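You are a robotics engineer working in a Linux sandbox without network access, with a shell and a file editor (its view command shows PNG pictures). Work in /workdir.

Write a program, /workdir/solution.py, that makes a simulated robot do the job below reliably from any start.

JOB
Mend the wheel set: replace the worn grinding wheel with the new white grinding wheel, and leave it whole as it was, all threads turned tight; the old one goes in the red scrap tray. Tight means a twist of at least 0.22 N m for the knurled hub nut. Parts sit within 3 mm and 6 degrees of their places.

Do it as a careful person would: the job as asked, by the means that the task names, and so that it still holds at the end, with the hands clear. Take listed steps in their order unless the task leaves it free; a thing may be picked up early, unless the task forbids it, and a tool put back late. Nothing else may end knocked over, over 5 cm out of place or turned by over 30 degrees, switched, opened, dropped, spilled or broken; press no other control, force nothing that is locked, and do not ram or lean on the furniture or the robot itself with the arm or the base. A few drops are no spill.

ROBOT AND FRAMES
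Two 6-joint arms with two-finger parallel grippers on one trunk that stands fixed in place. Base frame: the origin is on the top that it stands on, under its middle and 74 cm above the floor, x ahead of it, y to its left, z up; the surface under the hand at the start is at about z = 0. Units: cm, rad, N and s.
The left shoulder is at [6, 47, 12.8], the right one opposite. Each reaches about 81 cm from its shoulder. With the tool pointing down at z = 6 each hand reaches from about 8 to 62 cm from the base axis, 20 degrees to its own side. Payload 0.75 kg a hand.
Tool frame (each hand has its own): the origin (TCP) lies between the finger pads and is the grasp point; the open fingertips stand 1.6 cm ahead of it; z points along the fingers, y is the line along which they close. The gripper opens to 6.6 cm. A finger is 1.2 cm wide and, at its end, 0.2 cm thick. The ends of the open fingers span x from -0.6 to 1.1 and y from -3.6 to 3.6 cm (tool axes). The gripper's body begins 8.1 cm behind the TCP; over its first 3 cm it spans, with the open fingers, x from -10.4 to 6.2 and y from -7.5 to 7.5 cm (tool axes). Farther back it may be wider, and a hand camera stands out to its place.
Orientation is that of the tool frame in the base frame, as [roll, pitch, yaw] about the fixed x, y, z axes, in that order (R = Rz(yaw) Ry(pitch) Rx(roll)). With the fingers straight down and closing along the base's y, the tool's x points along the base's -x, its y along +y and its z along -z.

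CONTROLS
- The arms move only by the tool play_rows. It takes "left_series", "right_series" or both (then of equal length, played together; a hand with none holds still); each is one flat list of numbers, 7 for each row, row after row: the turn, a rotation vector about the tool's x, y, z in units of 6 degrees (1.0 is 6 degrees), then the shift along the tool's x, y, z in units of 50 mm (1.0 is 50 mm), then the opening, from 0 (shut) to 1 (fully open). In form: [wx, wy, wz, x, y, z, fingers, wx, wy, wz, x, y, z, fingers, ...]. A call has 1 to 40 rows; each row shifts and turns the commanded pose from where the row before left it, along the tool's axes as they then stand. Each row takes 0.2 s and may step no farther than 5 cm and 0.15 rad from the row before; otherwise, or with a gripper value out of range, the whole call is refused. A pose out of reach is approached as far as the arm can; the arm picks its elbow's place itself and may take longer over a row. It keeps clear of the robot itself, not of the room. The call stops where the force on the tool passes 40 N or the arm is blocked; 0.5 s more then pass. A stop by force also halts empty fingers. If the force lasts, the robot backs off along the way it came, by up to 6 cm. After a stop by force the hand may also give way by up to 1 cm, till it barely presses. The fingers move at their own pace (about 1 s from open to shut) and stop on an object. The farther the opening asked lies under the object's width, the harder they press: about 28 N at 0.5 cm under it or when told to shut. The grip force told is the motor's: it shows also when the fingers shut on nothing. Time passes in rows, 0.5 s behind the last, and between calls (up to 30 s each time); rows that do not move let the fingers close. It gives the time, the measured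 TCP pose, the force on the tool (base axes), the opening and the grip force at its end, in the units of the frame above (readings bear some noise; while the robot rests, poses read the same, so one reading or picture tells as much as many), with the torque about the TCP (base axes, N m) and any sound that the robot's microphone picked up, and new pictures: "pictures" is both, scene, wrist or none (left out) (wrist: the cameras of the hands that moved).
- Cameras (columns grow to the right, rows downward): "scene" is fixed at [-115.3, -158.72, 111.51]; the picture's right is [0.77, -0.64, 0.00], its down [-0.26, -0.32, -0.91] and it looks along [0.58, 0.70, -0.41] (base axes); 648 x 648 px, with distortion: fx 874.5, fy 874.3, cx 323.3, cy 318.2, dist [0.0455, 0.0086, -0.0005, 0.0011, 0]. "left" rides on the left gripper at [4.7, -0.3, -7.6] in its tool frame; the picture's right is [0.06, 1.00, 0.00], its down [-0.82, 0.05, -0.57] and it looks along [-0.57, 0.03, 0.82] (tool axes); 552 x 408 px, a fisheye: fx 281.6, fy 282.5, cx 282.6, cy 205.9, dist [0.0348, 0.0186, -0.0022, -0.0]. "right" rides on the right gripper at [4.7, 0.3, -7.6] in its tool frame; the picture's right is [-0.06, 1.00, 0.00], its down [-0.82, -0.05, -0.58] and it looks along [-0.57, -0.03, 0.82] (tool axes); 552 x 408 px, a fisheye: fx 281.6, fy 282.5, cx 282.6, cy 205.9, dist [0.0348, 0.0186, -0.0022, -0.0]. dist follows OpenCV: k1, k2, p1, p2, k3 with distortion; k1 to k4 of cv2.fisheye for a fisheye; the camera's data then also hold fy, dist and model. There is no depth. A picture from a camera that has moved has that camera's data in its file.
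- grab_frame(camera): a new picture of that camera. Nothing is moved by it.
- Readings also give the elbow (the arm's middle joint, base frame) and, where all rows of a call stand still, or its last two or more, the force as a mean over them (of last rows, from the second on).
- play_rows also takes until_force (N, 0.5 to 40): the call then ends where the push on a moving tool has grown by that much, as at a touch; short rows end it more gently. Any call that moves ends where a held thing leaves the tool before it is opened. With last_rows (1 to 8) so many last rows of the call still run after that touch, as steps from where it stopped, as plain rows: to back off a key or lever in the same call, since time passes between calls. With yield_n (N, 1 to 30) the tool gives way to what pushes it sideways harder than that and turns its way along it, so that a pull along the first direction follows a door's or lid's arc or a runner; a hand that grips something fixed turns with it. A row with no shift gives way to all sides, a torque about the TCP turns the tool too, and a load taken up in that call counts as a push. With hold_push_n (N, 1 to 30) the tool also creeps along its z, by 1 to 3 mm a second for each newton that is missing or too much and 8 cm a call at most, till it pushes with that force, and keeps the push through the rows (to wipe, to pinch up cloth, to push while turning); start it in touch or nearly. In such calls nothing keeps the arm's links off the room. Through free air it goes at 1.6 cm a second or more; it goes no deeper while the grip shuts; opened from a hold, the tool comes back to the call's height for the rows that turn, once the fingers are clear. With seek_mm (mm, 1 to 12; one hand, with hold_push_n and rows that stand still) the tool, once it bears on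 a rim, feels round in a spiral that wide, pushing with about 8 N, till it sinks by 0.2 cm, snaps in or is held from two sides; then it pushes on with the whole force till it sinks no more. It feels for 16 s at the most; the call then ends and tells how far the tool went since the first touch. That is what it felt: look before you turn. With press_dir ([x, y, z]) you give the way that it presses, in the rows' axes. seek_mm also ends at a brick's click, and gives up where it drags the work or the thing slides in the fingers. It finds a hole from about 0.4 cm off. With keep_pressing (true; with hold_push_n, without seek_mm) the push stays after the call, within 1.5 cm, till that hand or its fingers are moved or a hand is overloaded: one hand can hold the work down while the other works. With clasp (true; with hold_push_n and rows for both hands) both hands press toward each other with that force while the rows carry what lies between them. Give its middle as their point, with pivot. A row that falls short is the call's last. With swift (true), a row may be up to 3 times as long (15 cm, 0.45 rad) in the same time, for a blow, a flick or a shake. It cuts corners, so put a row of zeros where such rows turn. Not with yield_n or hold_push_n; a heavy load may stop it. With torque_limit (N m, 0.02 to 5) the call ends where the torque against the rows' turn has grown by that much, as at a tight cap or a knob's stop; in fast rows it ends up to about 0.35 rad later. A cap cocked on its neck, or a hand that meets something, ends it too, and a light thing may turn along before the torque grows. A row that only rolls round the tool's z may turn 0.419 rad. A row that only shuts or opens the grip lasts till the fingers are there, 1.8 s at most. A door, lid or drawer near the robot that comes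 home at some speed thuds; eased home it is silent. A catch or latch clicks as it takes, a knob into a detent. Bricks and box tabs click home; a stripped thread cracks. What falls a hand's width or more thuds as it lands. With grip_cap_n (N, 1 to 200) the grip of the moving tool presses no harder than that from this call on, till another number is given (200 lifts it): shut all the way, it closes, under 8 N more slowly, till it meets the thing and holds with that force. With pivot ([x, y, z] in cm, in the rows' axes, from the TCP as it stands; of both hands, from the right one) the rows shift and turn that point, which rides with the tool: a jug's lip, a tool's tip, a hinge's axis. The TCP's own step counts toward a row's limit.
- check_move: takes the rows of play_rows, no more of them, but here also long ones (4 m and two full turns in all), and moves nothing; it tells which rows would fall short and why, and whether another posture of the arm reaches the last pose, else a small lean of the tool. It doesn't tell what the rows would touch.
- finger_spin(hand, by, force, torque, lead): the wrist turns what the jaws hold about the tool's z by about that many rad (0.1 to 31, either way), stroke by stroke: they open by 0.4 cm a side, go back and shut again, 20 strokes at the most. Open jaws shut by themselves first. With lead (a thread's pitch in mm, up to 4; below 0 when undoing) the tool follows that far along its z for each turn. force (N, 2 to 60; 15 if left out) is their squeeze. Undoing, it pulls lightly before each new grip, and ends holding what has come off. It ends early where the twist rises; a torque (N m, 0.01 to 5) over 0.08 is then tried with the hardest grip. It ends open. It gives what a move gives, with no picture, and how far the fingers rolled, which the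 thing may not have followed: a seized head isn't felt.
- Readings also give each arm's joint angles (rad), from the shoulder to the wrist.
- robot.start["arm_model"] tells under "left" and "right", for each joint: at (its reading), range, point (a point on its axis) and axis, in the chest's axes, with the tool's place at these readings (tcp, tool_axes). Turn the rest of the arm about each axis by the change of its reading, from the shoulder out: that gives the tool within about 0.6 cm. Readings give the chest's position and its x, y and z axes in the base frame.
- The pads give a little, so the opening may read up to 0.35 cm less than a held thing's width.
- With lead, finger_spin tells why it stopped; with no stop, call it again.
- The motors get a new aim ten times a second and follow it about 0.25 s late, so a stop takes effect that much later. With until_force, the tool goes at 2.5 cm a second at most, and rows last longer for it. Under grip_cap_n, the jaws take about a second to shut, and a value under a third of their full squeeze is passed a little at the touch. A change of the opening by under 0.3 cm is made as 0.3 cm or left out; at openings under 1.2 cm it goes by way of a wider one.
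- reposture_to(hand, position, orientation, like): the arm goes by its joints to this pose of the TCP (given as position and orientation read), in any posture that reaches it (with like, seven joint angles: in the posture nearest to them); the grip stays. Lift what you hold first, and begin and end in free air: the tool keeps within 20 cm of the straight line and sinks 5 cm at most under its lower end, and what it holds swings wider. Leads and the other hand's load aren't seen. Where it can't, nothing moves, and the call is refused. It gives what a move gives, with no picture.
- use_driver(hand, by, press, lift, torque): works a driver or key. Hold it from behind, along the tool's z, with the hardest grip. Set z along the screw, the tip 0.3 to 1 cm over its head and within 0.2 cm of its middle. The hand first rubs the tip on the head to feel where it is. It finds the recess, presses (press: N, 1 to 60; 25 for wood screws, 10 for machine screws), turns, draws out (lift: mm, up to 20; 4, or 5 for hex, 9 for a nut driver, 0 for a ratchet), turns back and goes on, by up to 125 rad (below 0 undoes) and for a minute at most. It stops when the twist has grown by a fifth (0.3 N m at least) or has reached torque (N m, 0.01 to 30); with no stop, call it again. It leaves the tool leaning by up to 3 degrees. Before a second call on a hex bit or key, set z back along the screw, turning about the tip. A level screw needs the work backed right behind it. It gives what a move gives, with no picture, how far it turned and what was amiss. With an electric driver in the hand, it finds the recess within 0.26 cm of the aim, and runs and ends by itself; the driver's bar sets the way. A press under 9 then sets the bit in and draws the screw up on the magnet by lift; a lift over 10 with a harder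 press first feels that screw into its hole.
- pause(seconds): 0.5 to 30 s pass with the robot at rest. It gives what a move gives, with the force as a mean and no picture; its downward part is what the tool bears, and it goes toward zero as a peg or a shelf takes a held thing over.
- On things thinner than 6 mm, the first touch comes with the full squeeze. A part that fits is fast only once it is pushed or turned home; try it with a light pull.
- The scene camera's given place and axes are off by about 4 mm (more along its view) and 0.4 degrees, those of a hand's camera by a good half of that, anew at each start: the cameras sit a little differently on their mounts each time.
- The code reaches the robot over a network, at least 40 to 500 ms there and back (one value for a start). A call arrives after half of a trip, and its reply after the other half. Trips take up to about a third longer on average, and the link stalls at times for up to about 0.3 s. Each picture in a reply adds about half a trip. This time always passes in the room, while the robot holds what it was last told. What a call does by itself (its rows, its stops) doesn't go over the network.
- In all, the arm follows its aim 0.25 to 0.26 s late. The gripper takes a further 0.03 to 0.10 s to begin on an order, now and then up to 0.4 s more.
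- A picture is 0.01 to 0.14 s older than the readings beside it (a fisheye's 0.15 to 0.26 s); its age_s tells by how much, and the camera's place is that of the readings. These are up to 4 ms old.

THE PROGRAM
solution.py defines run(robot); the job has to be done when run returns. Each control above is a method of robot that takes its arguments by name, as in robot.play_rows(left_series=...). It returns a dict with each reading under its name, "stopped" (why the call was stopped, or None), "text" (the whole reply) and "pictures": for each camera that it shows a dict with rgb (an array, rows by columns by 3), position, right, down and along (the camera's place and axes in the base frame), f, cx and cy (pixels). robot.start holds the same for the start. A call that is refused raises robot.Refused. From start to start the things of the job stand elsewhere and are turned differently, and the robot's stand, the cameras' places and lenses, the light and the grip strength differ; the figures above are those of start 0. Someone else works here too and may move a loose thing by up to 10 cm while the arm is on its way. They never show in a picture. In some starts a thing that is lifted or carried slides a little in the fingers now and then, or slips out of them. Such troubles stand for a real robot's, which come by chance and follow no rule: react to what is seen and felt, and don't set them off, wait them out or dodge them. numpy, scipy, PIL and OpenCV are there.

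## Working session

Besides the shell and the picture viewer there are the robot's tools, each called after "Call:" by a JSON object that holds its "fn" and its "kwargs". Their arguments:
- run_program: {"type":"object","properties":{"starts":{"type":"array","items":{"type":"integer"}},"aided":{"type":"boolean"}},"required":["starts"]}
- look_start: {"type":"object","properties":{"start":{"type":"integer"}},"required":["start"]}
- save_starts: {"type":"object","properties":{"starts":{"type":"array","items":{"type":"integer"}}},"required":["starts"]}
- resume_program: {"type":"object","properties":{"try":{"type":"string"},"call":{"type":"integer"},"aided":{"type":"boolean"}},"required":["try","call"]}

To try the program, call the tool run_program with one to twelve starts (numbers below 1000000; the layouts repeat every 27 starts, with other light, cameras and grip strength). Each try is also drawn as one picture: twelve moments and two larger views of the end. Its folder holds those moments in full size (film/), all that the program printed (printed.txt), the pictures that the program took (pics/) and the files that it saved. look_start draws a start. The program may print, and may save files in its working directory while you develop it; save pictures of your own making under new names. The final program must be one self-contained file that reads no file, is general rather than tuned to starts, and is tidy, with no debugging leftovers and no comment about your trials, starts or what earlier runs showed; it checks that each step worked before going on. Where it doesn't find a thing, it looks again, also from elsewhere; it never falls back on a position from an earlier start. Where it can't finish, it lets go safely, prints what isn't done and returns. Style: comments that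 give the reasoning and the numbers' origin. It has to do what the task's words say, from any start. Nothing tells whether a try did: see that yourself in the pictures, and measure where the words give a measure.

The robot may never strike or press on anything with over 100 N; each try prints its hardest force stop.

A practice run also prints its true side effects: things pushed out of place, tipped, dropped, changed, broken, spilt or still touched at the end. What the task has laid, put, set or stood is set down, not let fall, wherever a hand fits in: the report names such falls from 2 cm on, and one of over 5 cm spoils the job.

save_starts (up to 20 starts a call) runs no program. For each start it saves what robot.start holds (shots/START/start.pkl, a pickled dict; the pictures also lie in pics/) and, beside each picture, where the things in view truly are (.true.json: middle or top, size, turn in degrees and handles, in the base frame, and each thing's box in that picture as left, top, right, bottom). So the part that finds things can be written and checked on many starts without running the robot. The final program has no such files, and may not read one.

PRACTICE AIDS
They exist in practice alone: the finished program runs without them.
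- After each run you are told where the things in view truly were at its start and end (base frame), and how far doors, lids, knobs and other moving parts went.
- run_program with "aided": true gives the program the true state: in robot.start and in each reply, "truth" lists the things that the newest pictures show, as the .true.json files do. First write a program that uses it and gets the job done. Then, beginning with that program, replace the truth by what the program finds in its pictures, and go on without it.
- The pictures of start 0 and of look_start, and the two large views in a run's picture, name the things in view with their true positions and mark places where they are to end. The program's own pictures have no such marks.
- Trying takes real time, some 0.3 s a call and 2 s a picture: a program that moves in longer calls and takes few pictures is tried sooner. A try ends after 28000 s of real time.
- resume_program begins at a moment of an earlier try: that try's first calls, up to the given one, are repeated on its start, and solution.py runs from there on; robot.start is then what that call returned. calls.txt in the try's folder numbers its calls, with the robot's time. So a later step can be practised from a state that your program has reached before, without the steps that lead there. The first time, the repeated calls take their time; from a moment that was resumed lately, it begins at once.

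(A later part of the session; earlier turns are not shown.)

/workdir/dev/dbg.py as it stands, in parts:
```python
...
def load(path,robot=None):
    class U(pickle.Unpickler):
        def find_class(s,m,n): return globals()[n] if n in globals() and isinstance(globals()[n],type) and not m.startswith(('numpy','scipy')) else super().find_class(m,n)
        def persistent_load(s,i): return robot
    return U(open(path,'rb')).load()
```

View /workdir/runs/023_start0/fit.png

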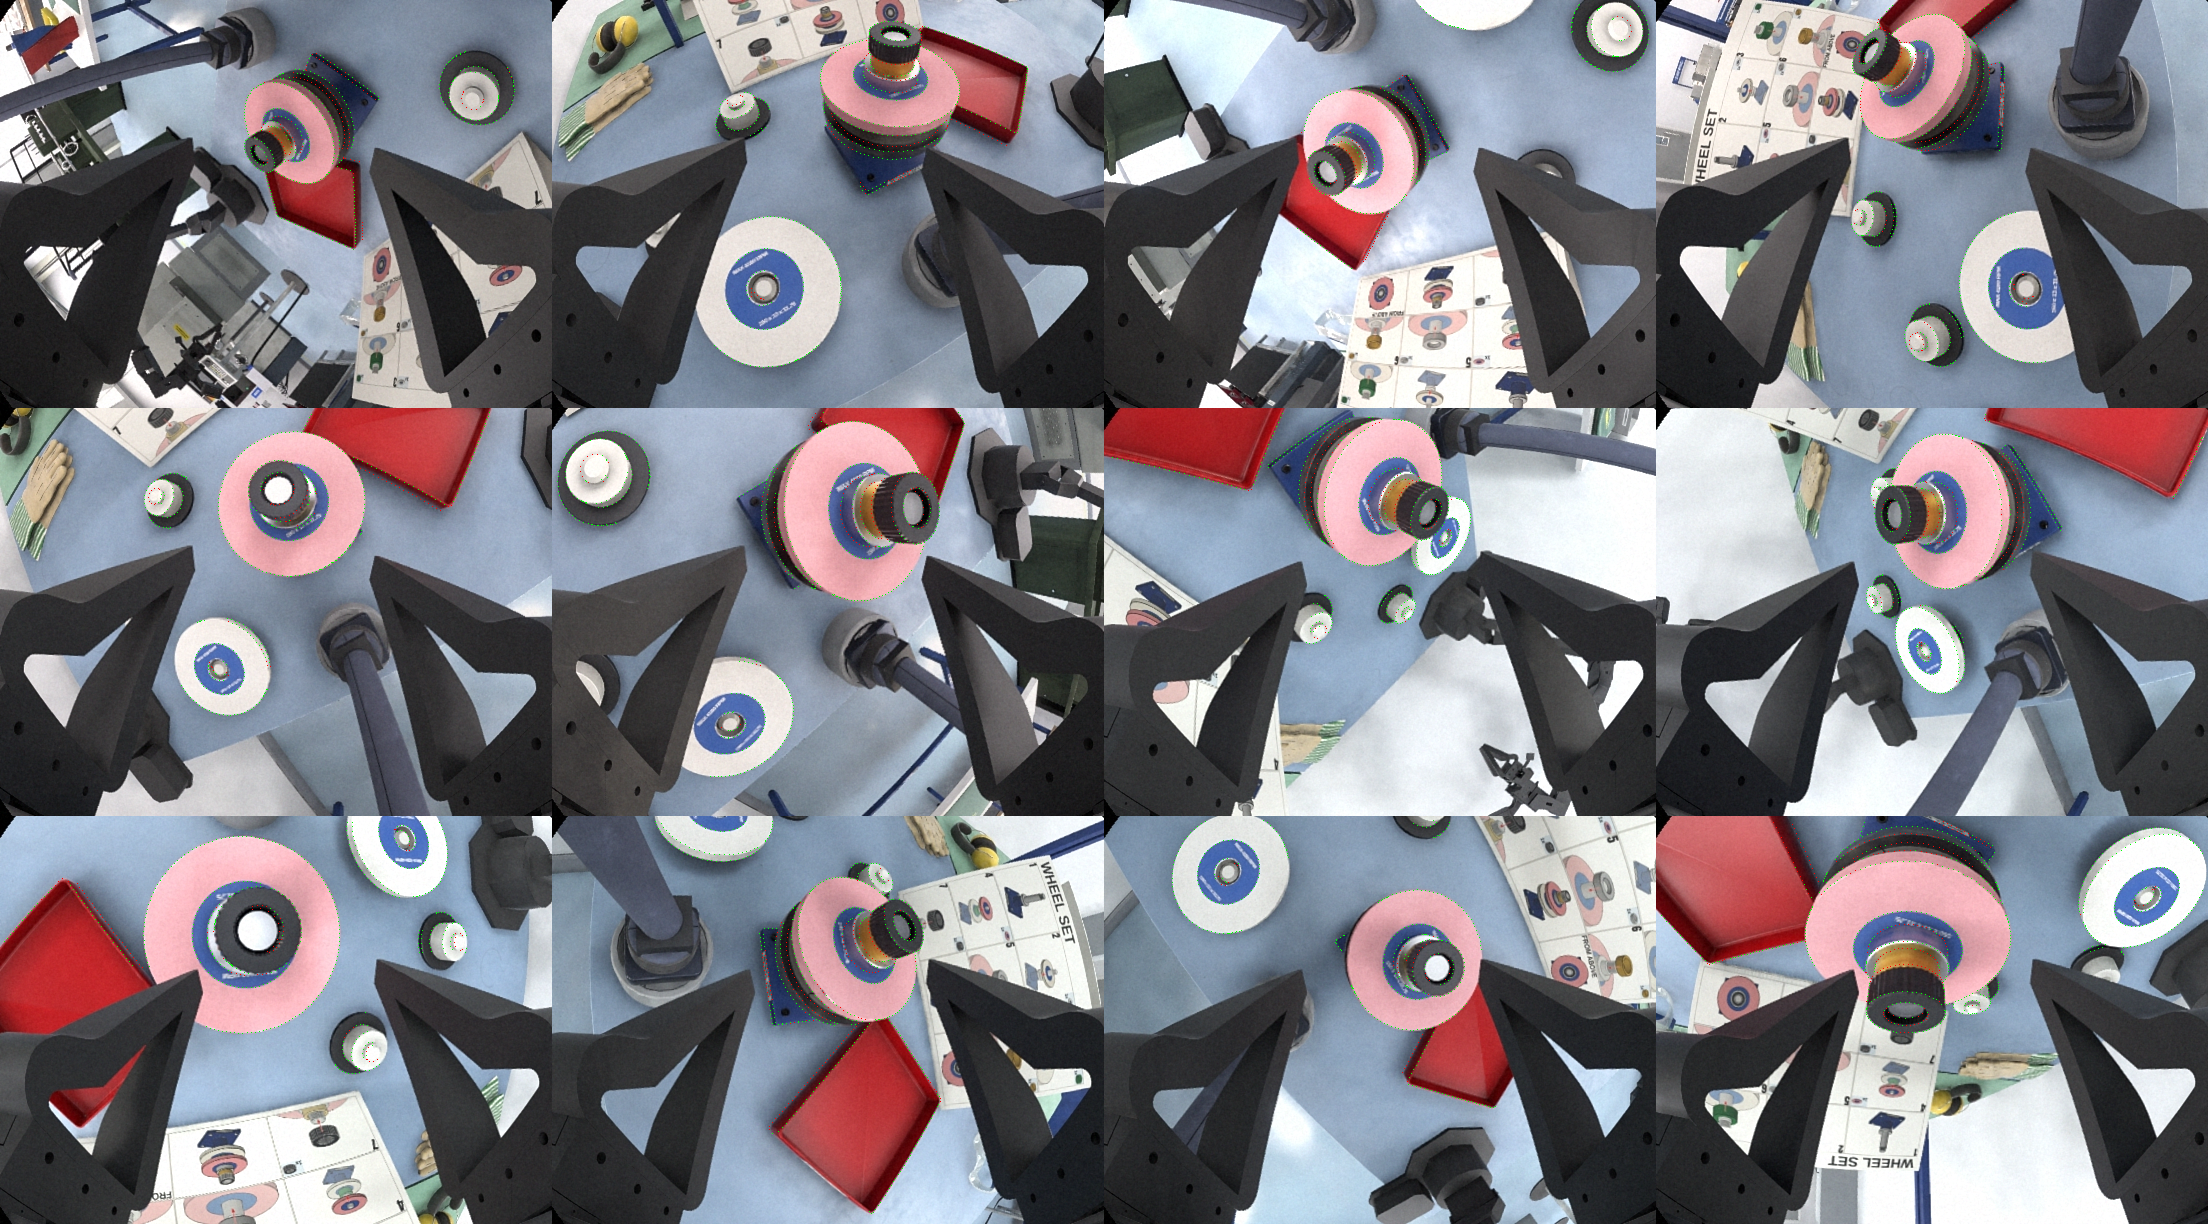

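```bash
cd /workdir; for i in 6 7 8 9; do echo "--- exp$i"; cat dev/exp$i.py; done; python3 - <<'E'
import json,glob,collections
c=collections.Counter()
for f in glob.glob('/workdir/shots/*/pics/000_*.true.json'):
    for t in json.load(open(f))['things']:
        if 'centre' in t: c[(t['name'],t['centre'][2])]+=1
print(c)
E
```

```text
--- exp6
def run(robot):
    boot(); robot,state=load(robot,'/workdir/runs/016_start2/lifted.pkl'); A=state['arms']['left']; B=state['arms']['right']; S=state['S']
    room,T=truth_room(robot,state)
    A.lead*=0; A.weight=5; A.weight_at=np.array([0,0,6.5])
    A.glide(tipped(S,18.5,85,-2,1),step=.3,turn=.02); say(A,'ff'); lag(A); A.settle(); say(A,'settled'); tr(robot,'pink wheel')
    for off in([.25,0,0],[0,.3,0]):
      for z in(18.5,17,16,15.2,14.4,13.4,12.4):
        r=A.glide(tipped(S+off,z,85,-2,1),step=.25,turn=.02); say(A,'down %s tilt %s'%(z,handtilt(A))); tr(robot,'pink wheel')
        if r or A.pose[0][2]>z+.8: break
      r=A.glide(tipped(S,18.5,85,-2,1),step=.3); say(A,'up tilt %s'%(handtilt(A))); tr(robot,'pink wheel')
      if r: return
    c=T['rest1'].p if T['rest1'].p[0]>30 else [t.p for t in T.values() if t.name=='rest' and t.p[0]>30][0]; log('rest',c)
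    way=[tipped(S,19.5,85,-2,1),tipped(c,17,80,14,1),tipped(c,8,80,14,1)]
    chk(room,A,way,[T['pink wheel'],T['hub']]); A.glide(*way,step=1.2,turn=.05); say(A,'over rest'); lag(A); A.settle(); say(A); tr(robot,'pink wheel')
    B.look(); save(robot,state,'over')
    for z,w in((6.9,5),(6.3,4),(5.9,2.5)):
        A.weight=w; A.glide(tipped(c,z,80,14,1),step=.2); say(A,'down %s tilt %s'%(z,handtilt(A))); tr(robot,'pink wheel')
    B.look()
    for g in(2,3,4.5,6.6):
        A.fingers(g,2); A.weight=1; say(A,'open'); tr(robot,'pink wheel')
    B.look(); A.weight=0
    A.glide(tipped(c,5.9,80,14,1,back=4.5),step=.5); say(A,'back'); tr(robot,'pink wheel'); B.look()
    A.glide(tipped(c,18,80,14,1,back=4.5),step=2)
    save(robot,state,'parked')
--- exp7
def run(robot):
    boot(); robot,state=load(robot,'/workdir/runs/017_start2/parked.pkl'); A=state['arms']['left']; B=state['arms']['right']; S=state['S']
    room,T=truth_room(robot,state); A.lead*=0
    go(B,[30,-30,25],down(180),1)
    go(A,S+UP*21.5,down(180),1); A.settle(S+UP*10.9,down(180)); say(A,'at spacer'); A.look(); A.fingers(0); say(A,'shut')
    A.glide((S+UP*21.5,down(180)),step=.7); say(A,'lifted'); tr(robot,'spacer'); A.look()
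    dst=np.array([43,5.,0]); way=[(S+[7,0,21],down(180)),(dst+UP*14,down(90)),(dst+UP*2.6,down(90))]; chk(room,A,way,[T['spacer'],T['hub']],6.6)
    A.glide(*way,step=2); A.fingers(6.6); A.glide(way[1],step=3); tr(robot,'spacer'); T['spacer'].p=dst
    go(A,[25,35,30],down(180),1)
    az=-90; go(B,*tipped(S,20,az,3,1,5.8,4)); B.fingers(3.2); chk(room,B,[tipped(S,7.7,az,3,1,5.8,4),tipped(S,7.55,az,3,1,5.8)],[T['worn wheel']])
    B.glide(tipped(S,9,az,3,1,5.8,4)); B.settle(*tipped(S,7.7,az,3,1,5.8,4)); say(B,'before'); B.look()
    B.settle(*tipped(S,7.55,az,2.5,1,5.8)); say(B,'in'); B.look(); save(robot,state,'worn')
    B.fingers(0); say(B,'shut'); tr(robot,'worn wheel'); B.weight_at=np.array([0,0,5.8])
    for z,t,w in((7.9,1.5,3),(8.3,.5,5),(9.5,-1,5),(11,-1.5,5),(14,-1.5,5),(19,-1.5,5)):
        B.weight=w; r=B.glide(tipped(S,z,az,t,1,5.8),step=.3,turn=.02); say(B,'lift %s tilt %s'%(z,handtilt(B))); tr(robot,'worn wheel')
        if r: return
    c=T['tray'].p; az=20; log(c,B.q)
    best=[]
    for az in range(-180,180,15):
        way=[tipped(S+[0,-8,0],20,-90,5,1,5.8),tipped(c,16,az,28,1,5.8),tipped(c,7,az,28,1,5.8),tipped(c,4.8,az,42,1,5.8)]
        try: best.append((room.clearance(B,B.line(way),6.6,[T['tray'],T['worn wheel'],T['hub']]).min(),az))
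        except Trouble: pass
    log(best); az=max(best)[1]
    B.glide(tipped(S+[0,-8,0],20,-90,5,1,5.8),tipped(c,16,az,28,1,5.8),tipped(c,8,az,28,1,5.8),step=1.2,turn=.05); say(B,'over'); tr(robot,'worn wheel')
    for z,w in((7,5),(6.6,3)):
        B.weight=w; B.glide(tipped(c,z,az,28,1,5.8),step=.2); say(B,'down'); tr(robot,'worn wheel')
    B.fingers(6.6,6); B.weight=2; say(B,'open'); tr(robot,'worn wheel'); B.look()
    B.glide(tipped(c,4.8,az,42,1,5.8,-.8),step=.4,turn=.04); say(B,'tilted'); tr(robot,'worn wheel'); B.look(); B.weight=0
    for b in(0,1,2,3):
        B.glide(tipped(c,4.9+.2*b,az,42,1,5.8,b),step=.3); say(B,'back'); tr(robot,'worn wheel')
    B.glide(tipped(c,16,az,42,1,5.8,4)); B.look(); tr(robot,'worn wheel','tray')
    save(robot,state,'scrapped')
--- exp8
def run(robot):
    boot(); robot,state=load(robot,'/workdir/runs/018_start2/worn.pkl'); A=state['arms']['left']; B=state['arms']['right']; S=state['S']
    room,T=truth_room(robot,state); az=-90
    B.fingers(0); B.weight_at=np.array([0,0,5.8])
    for z,t,w in((8.3,.5,5),(19,-1.5,5)):
        B.weight=w; r=B.glide(tipped(S,z,az,t,1,5.8),step=.4,turn=.02); say(B,'lift %s tilt %s'%(z,handtilt(B)))
    c=T['tray'].p; az=-75
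    B.glide(tipped(S+[0,-8,0],20,-90,5,1,5.8),tipped(c,16,az,28,1,5.8),tipped(c,8,az,28,1,5.8),step=1.2,turn=.05); say(B,'over'); lag(B)
    for z,w in((7.5,5),(7,5),(6.6,5),(6.2,5)):
        B.weight=w; B.glide(tipped(c,z,az,28,1,5.8),step=.2); say(B,'down'); lag(B); log(B.aim[0],B.reply['text'])
    tr(robot,'worn wheel')
    B.glide(tipped(c,10,az,28,1,5.8),step=.5); say(B,'up'); lag(B)
    B.glide(tipped(c,10,az+40,28,1,5.8),step=1); say(B,'round'); lag(B)
    for z,w in((8,5),(7,5),(6.6,5),(6.2,5)):
        B.weight=w; B.glide(tipped(c,z,az+40,28,1,5.8),step=.2); say(B,'down'); lag(B)
    tr(robot,'worn wheel')
--- exp9
def cen(robot,n): robot.grab_frame(camera='scene'); return np.array(true_of(robot,n)[0]['centre'])
def wheel_on(A,B,room,T,S,name,azp,azs,zend):
    robot=A.robot; c=cen(robot,name); r=5.8
    go(A,*tipped(c,17,azp,14,1,r,4.5),1); A.fingers(6.6); chk(room,A,[tipped(c,5.7,azp,14,1,r,4.5),tipped(c,5.7,azp,14,1,r)],[T[name]])
    A.glide(tipped(c,5.7,azp,14,1,r,4.5)); A.settle(); A.look(); A.glide(tipped(c,5.7,azp,14,1,r),step=.6); say(A,'in'); tr(robot,name)
    A.weight_at=np.array([0,0,r]); A.weight=1.5; A.fingers(1.5,5); A.fingers(0); say(A,'shut'); tr(robot,name)
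    A.weight=5; A.glide(tipped(c,9,azp,14,1,r),step=.5); say(A,'up'); tr(robot,name)
    way=[tipped(c,19,azp,5,1,r),tipped(S,19.5,azs,-1.5,1,r),tipped(S,18.3,azs,-1.5,1,r)]; chk(room,A,way,[T[name],T['hub']]); A.glide(*way,step=1.2,turn=.05); A.settle()
    A.look(); B.look(); off=(S-cen(robot,name))*[1,1,0]; log('off',off); A.settle(*tipped(S+off,18.3,azs,-1.5,1,r)); tr(robot,name)
    for z in(16,14,12,10.5,9.7):
        z=max(z,zend); A.glide(tipped(S+off,z,azs,-1.5,1,r),step=.3,turn=.02); say(A,'down %s tilt %s'%(z,handtilt(A))); tr(robot,name)
        if z==zend: break
    A.weight=2
    for g in((2.5,4,5.5,6.6) if zend<11 else (2,2.6)): A.fingers(g,2); tr(robot,name)
    A.weight=0; A.glide(tipped(S+off,zend,azs,-1.5,1,r,4.5),step=.6); say(A,'out'); tr(robot,name); A.glide(tipped(S,21,azs,-1.5,1,r,4.5),step=2); T[name].p=S+UP*SEATS[name]
def ring_on(A,room,T,S,name,grip,az,off=0):
    robot=A.robot; c=cen(robot,name)*[1,1,0]
    go(A,S+[8,8,24],down(az),1); A.fingers(6.6); A.glide((c+UP*13,down(az)),step=3); A.glide((c+UP*(grip+2),down(az)),step=2); A.settle(c+UP*grip,down(az)); A.fingers(0); say(A,'shut '+name)
    way=[(c+UP*13,down(az)),(S+unit(c-S)*9+UP*20,down(180)),(S+UP*(17.6+grip),down(180))]; chk(room,A,way,[T[name],T['hub']]); A.glide(*way,step=2); A.settle(); A.look()
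    o=(S-cen(robot,name))*[1,1,0]+off; log('off',o); A.settle(S+o+UP*(17.6+grip),down(180)); tr(robot,name)
    for z in(16,14.2,SEATS[name]) if name!='nut' else (16.2,15.7):
        A.glide((S+o+UP*(z+grip),down(180)),step=.3); say(A,'down %s'%z); tr(robot,name)
    if name=='nut': return
    A.fingers(6.6); A.glide((S+UP*21,down(180)),step=1.5); tr(robot,name); T[name].p=S+UP*SEATS[name]
def run(robot):
    boot(); robot,state=load(robot,'/workdir/runs/020_start2/white.pkl'); A=state['arms']['left']; B=state['arms']['right']; S=state['S']
    ALARM[0]=900; room,T=truth_room(robot,state)
    ring_on(A,room,T,S,'spacer',2.6,90,[.2,0,0])
    wheel_on(A,B,room,T,S,'pink wheel',80,80,11.5); save(robot,state,'pink')
    ring_on(A,room,T,S,'flange',1.9,180); ring_on(A,room,T,S,'collar',1.9,180,[0,.25,0]); save(robot,state,'collar')
    ring_on(A,room,T,S,'nut',1.9,180); A.look(); save(robot,state,'nut')
    for k in range(7):
        roll(A,-2.85,**{}) if 0 else None
        z=cen(robot,'nut')[2]+.9; p,R=A.chain.pose(A.goal)
        if k: A.fingers(6.2); roll(A,2.85); p,R=A.chain.pose(A.goal); A.settle(np.r_[S[:2],z],R); A.fingers(0)
        p,R=A.chain.pose(A.goal); A.glide((np.r_[p[:2],z-.25],R)); say(A,'push')
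        r=roll(A,-2.85,torque_limit=.3); say(A,'rolled'); tr(robot,'nut'); log(A.q,A.reply['text'][-300:])
        if r: break
    save(robot,state,'snug')
    for k in range(8):
        roll(A,A.goal[5]-.02); say(A,'tighten'); log('  lag',A.goal[5]-A.q[5]); tr(robot,'nut')
        if abs(A.reply['left_moment'][2])>.55: break

Counter({('wheel rest', 2.3): 210, ('white grinding wheel', 4.1): 81, ('pink grinding wheel', 11.4): 81, ('steel flange', 12.8): 81, ('brass thrust collar', 14.4): 81, ('knurled hub nut', 16.2): 81, ('worn grinding wheel', 7.6): 81, ('red scrap tray', 1.5): 72, ('leaflet', 13.3): 57, ('safety goggles', 3.7): 33, ('green wheel spacer', 9.5): 30})
```

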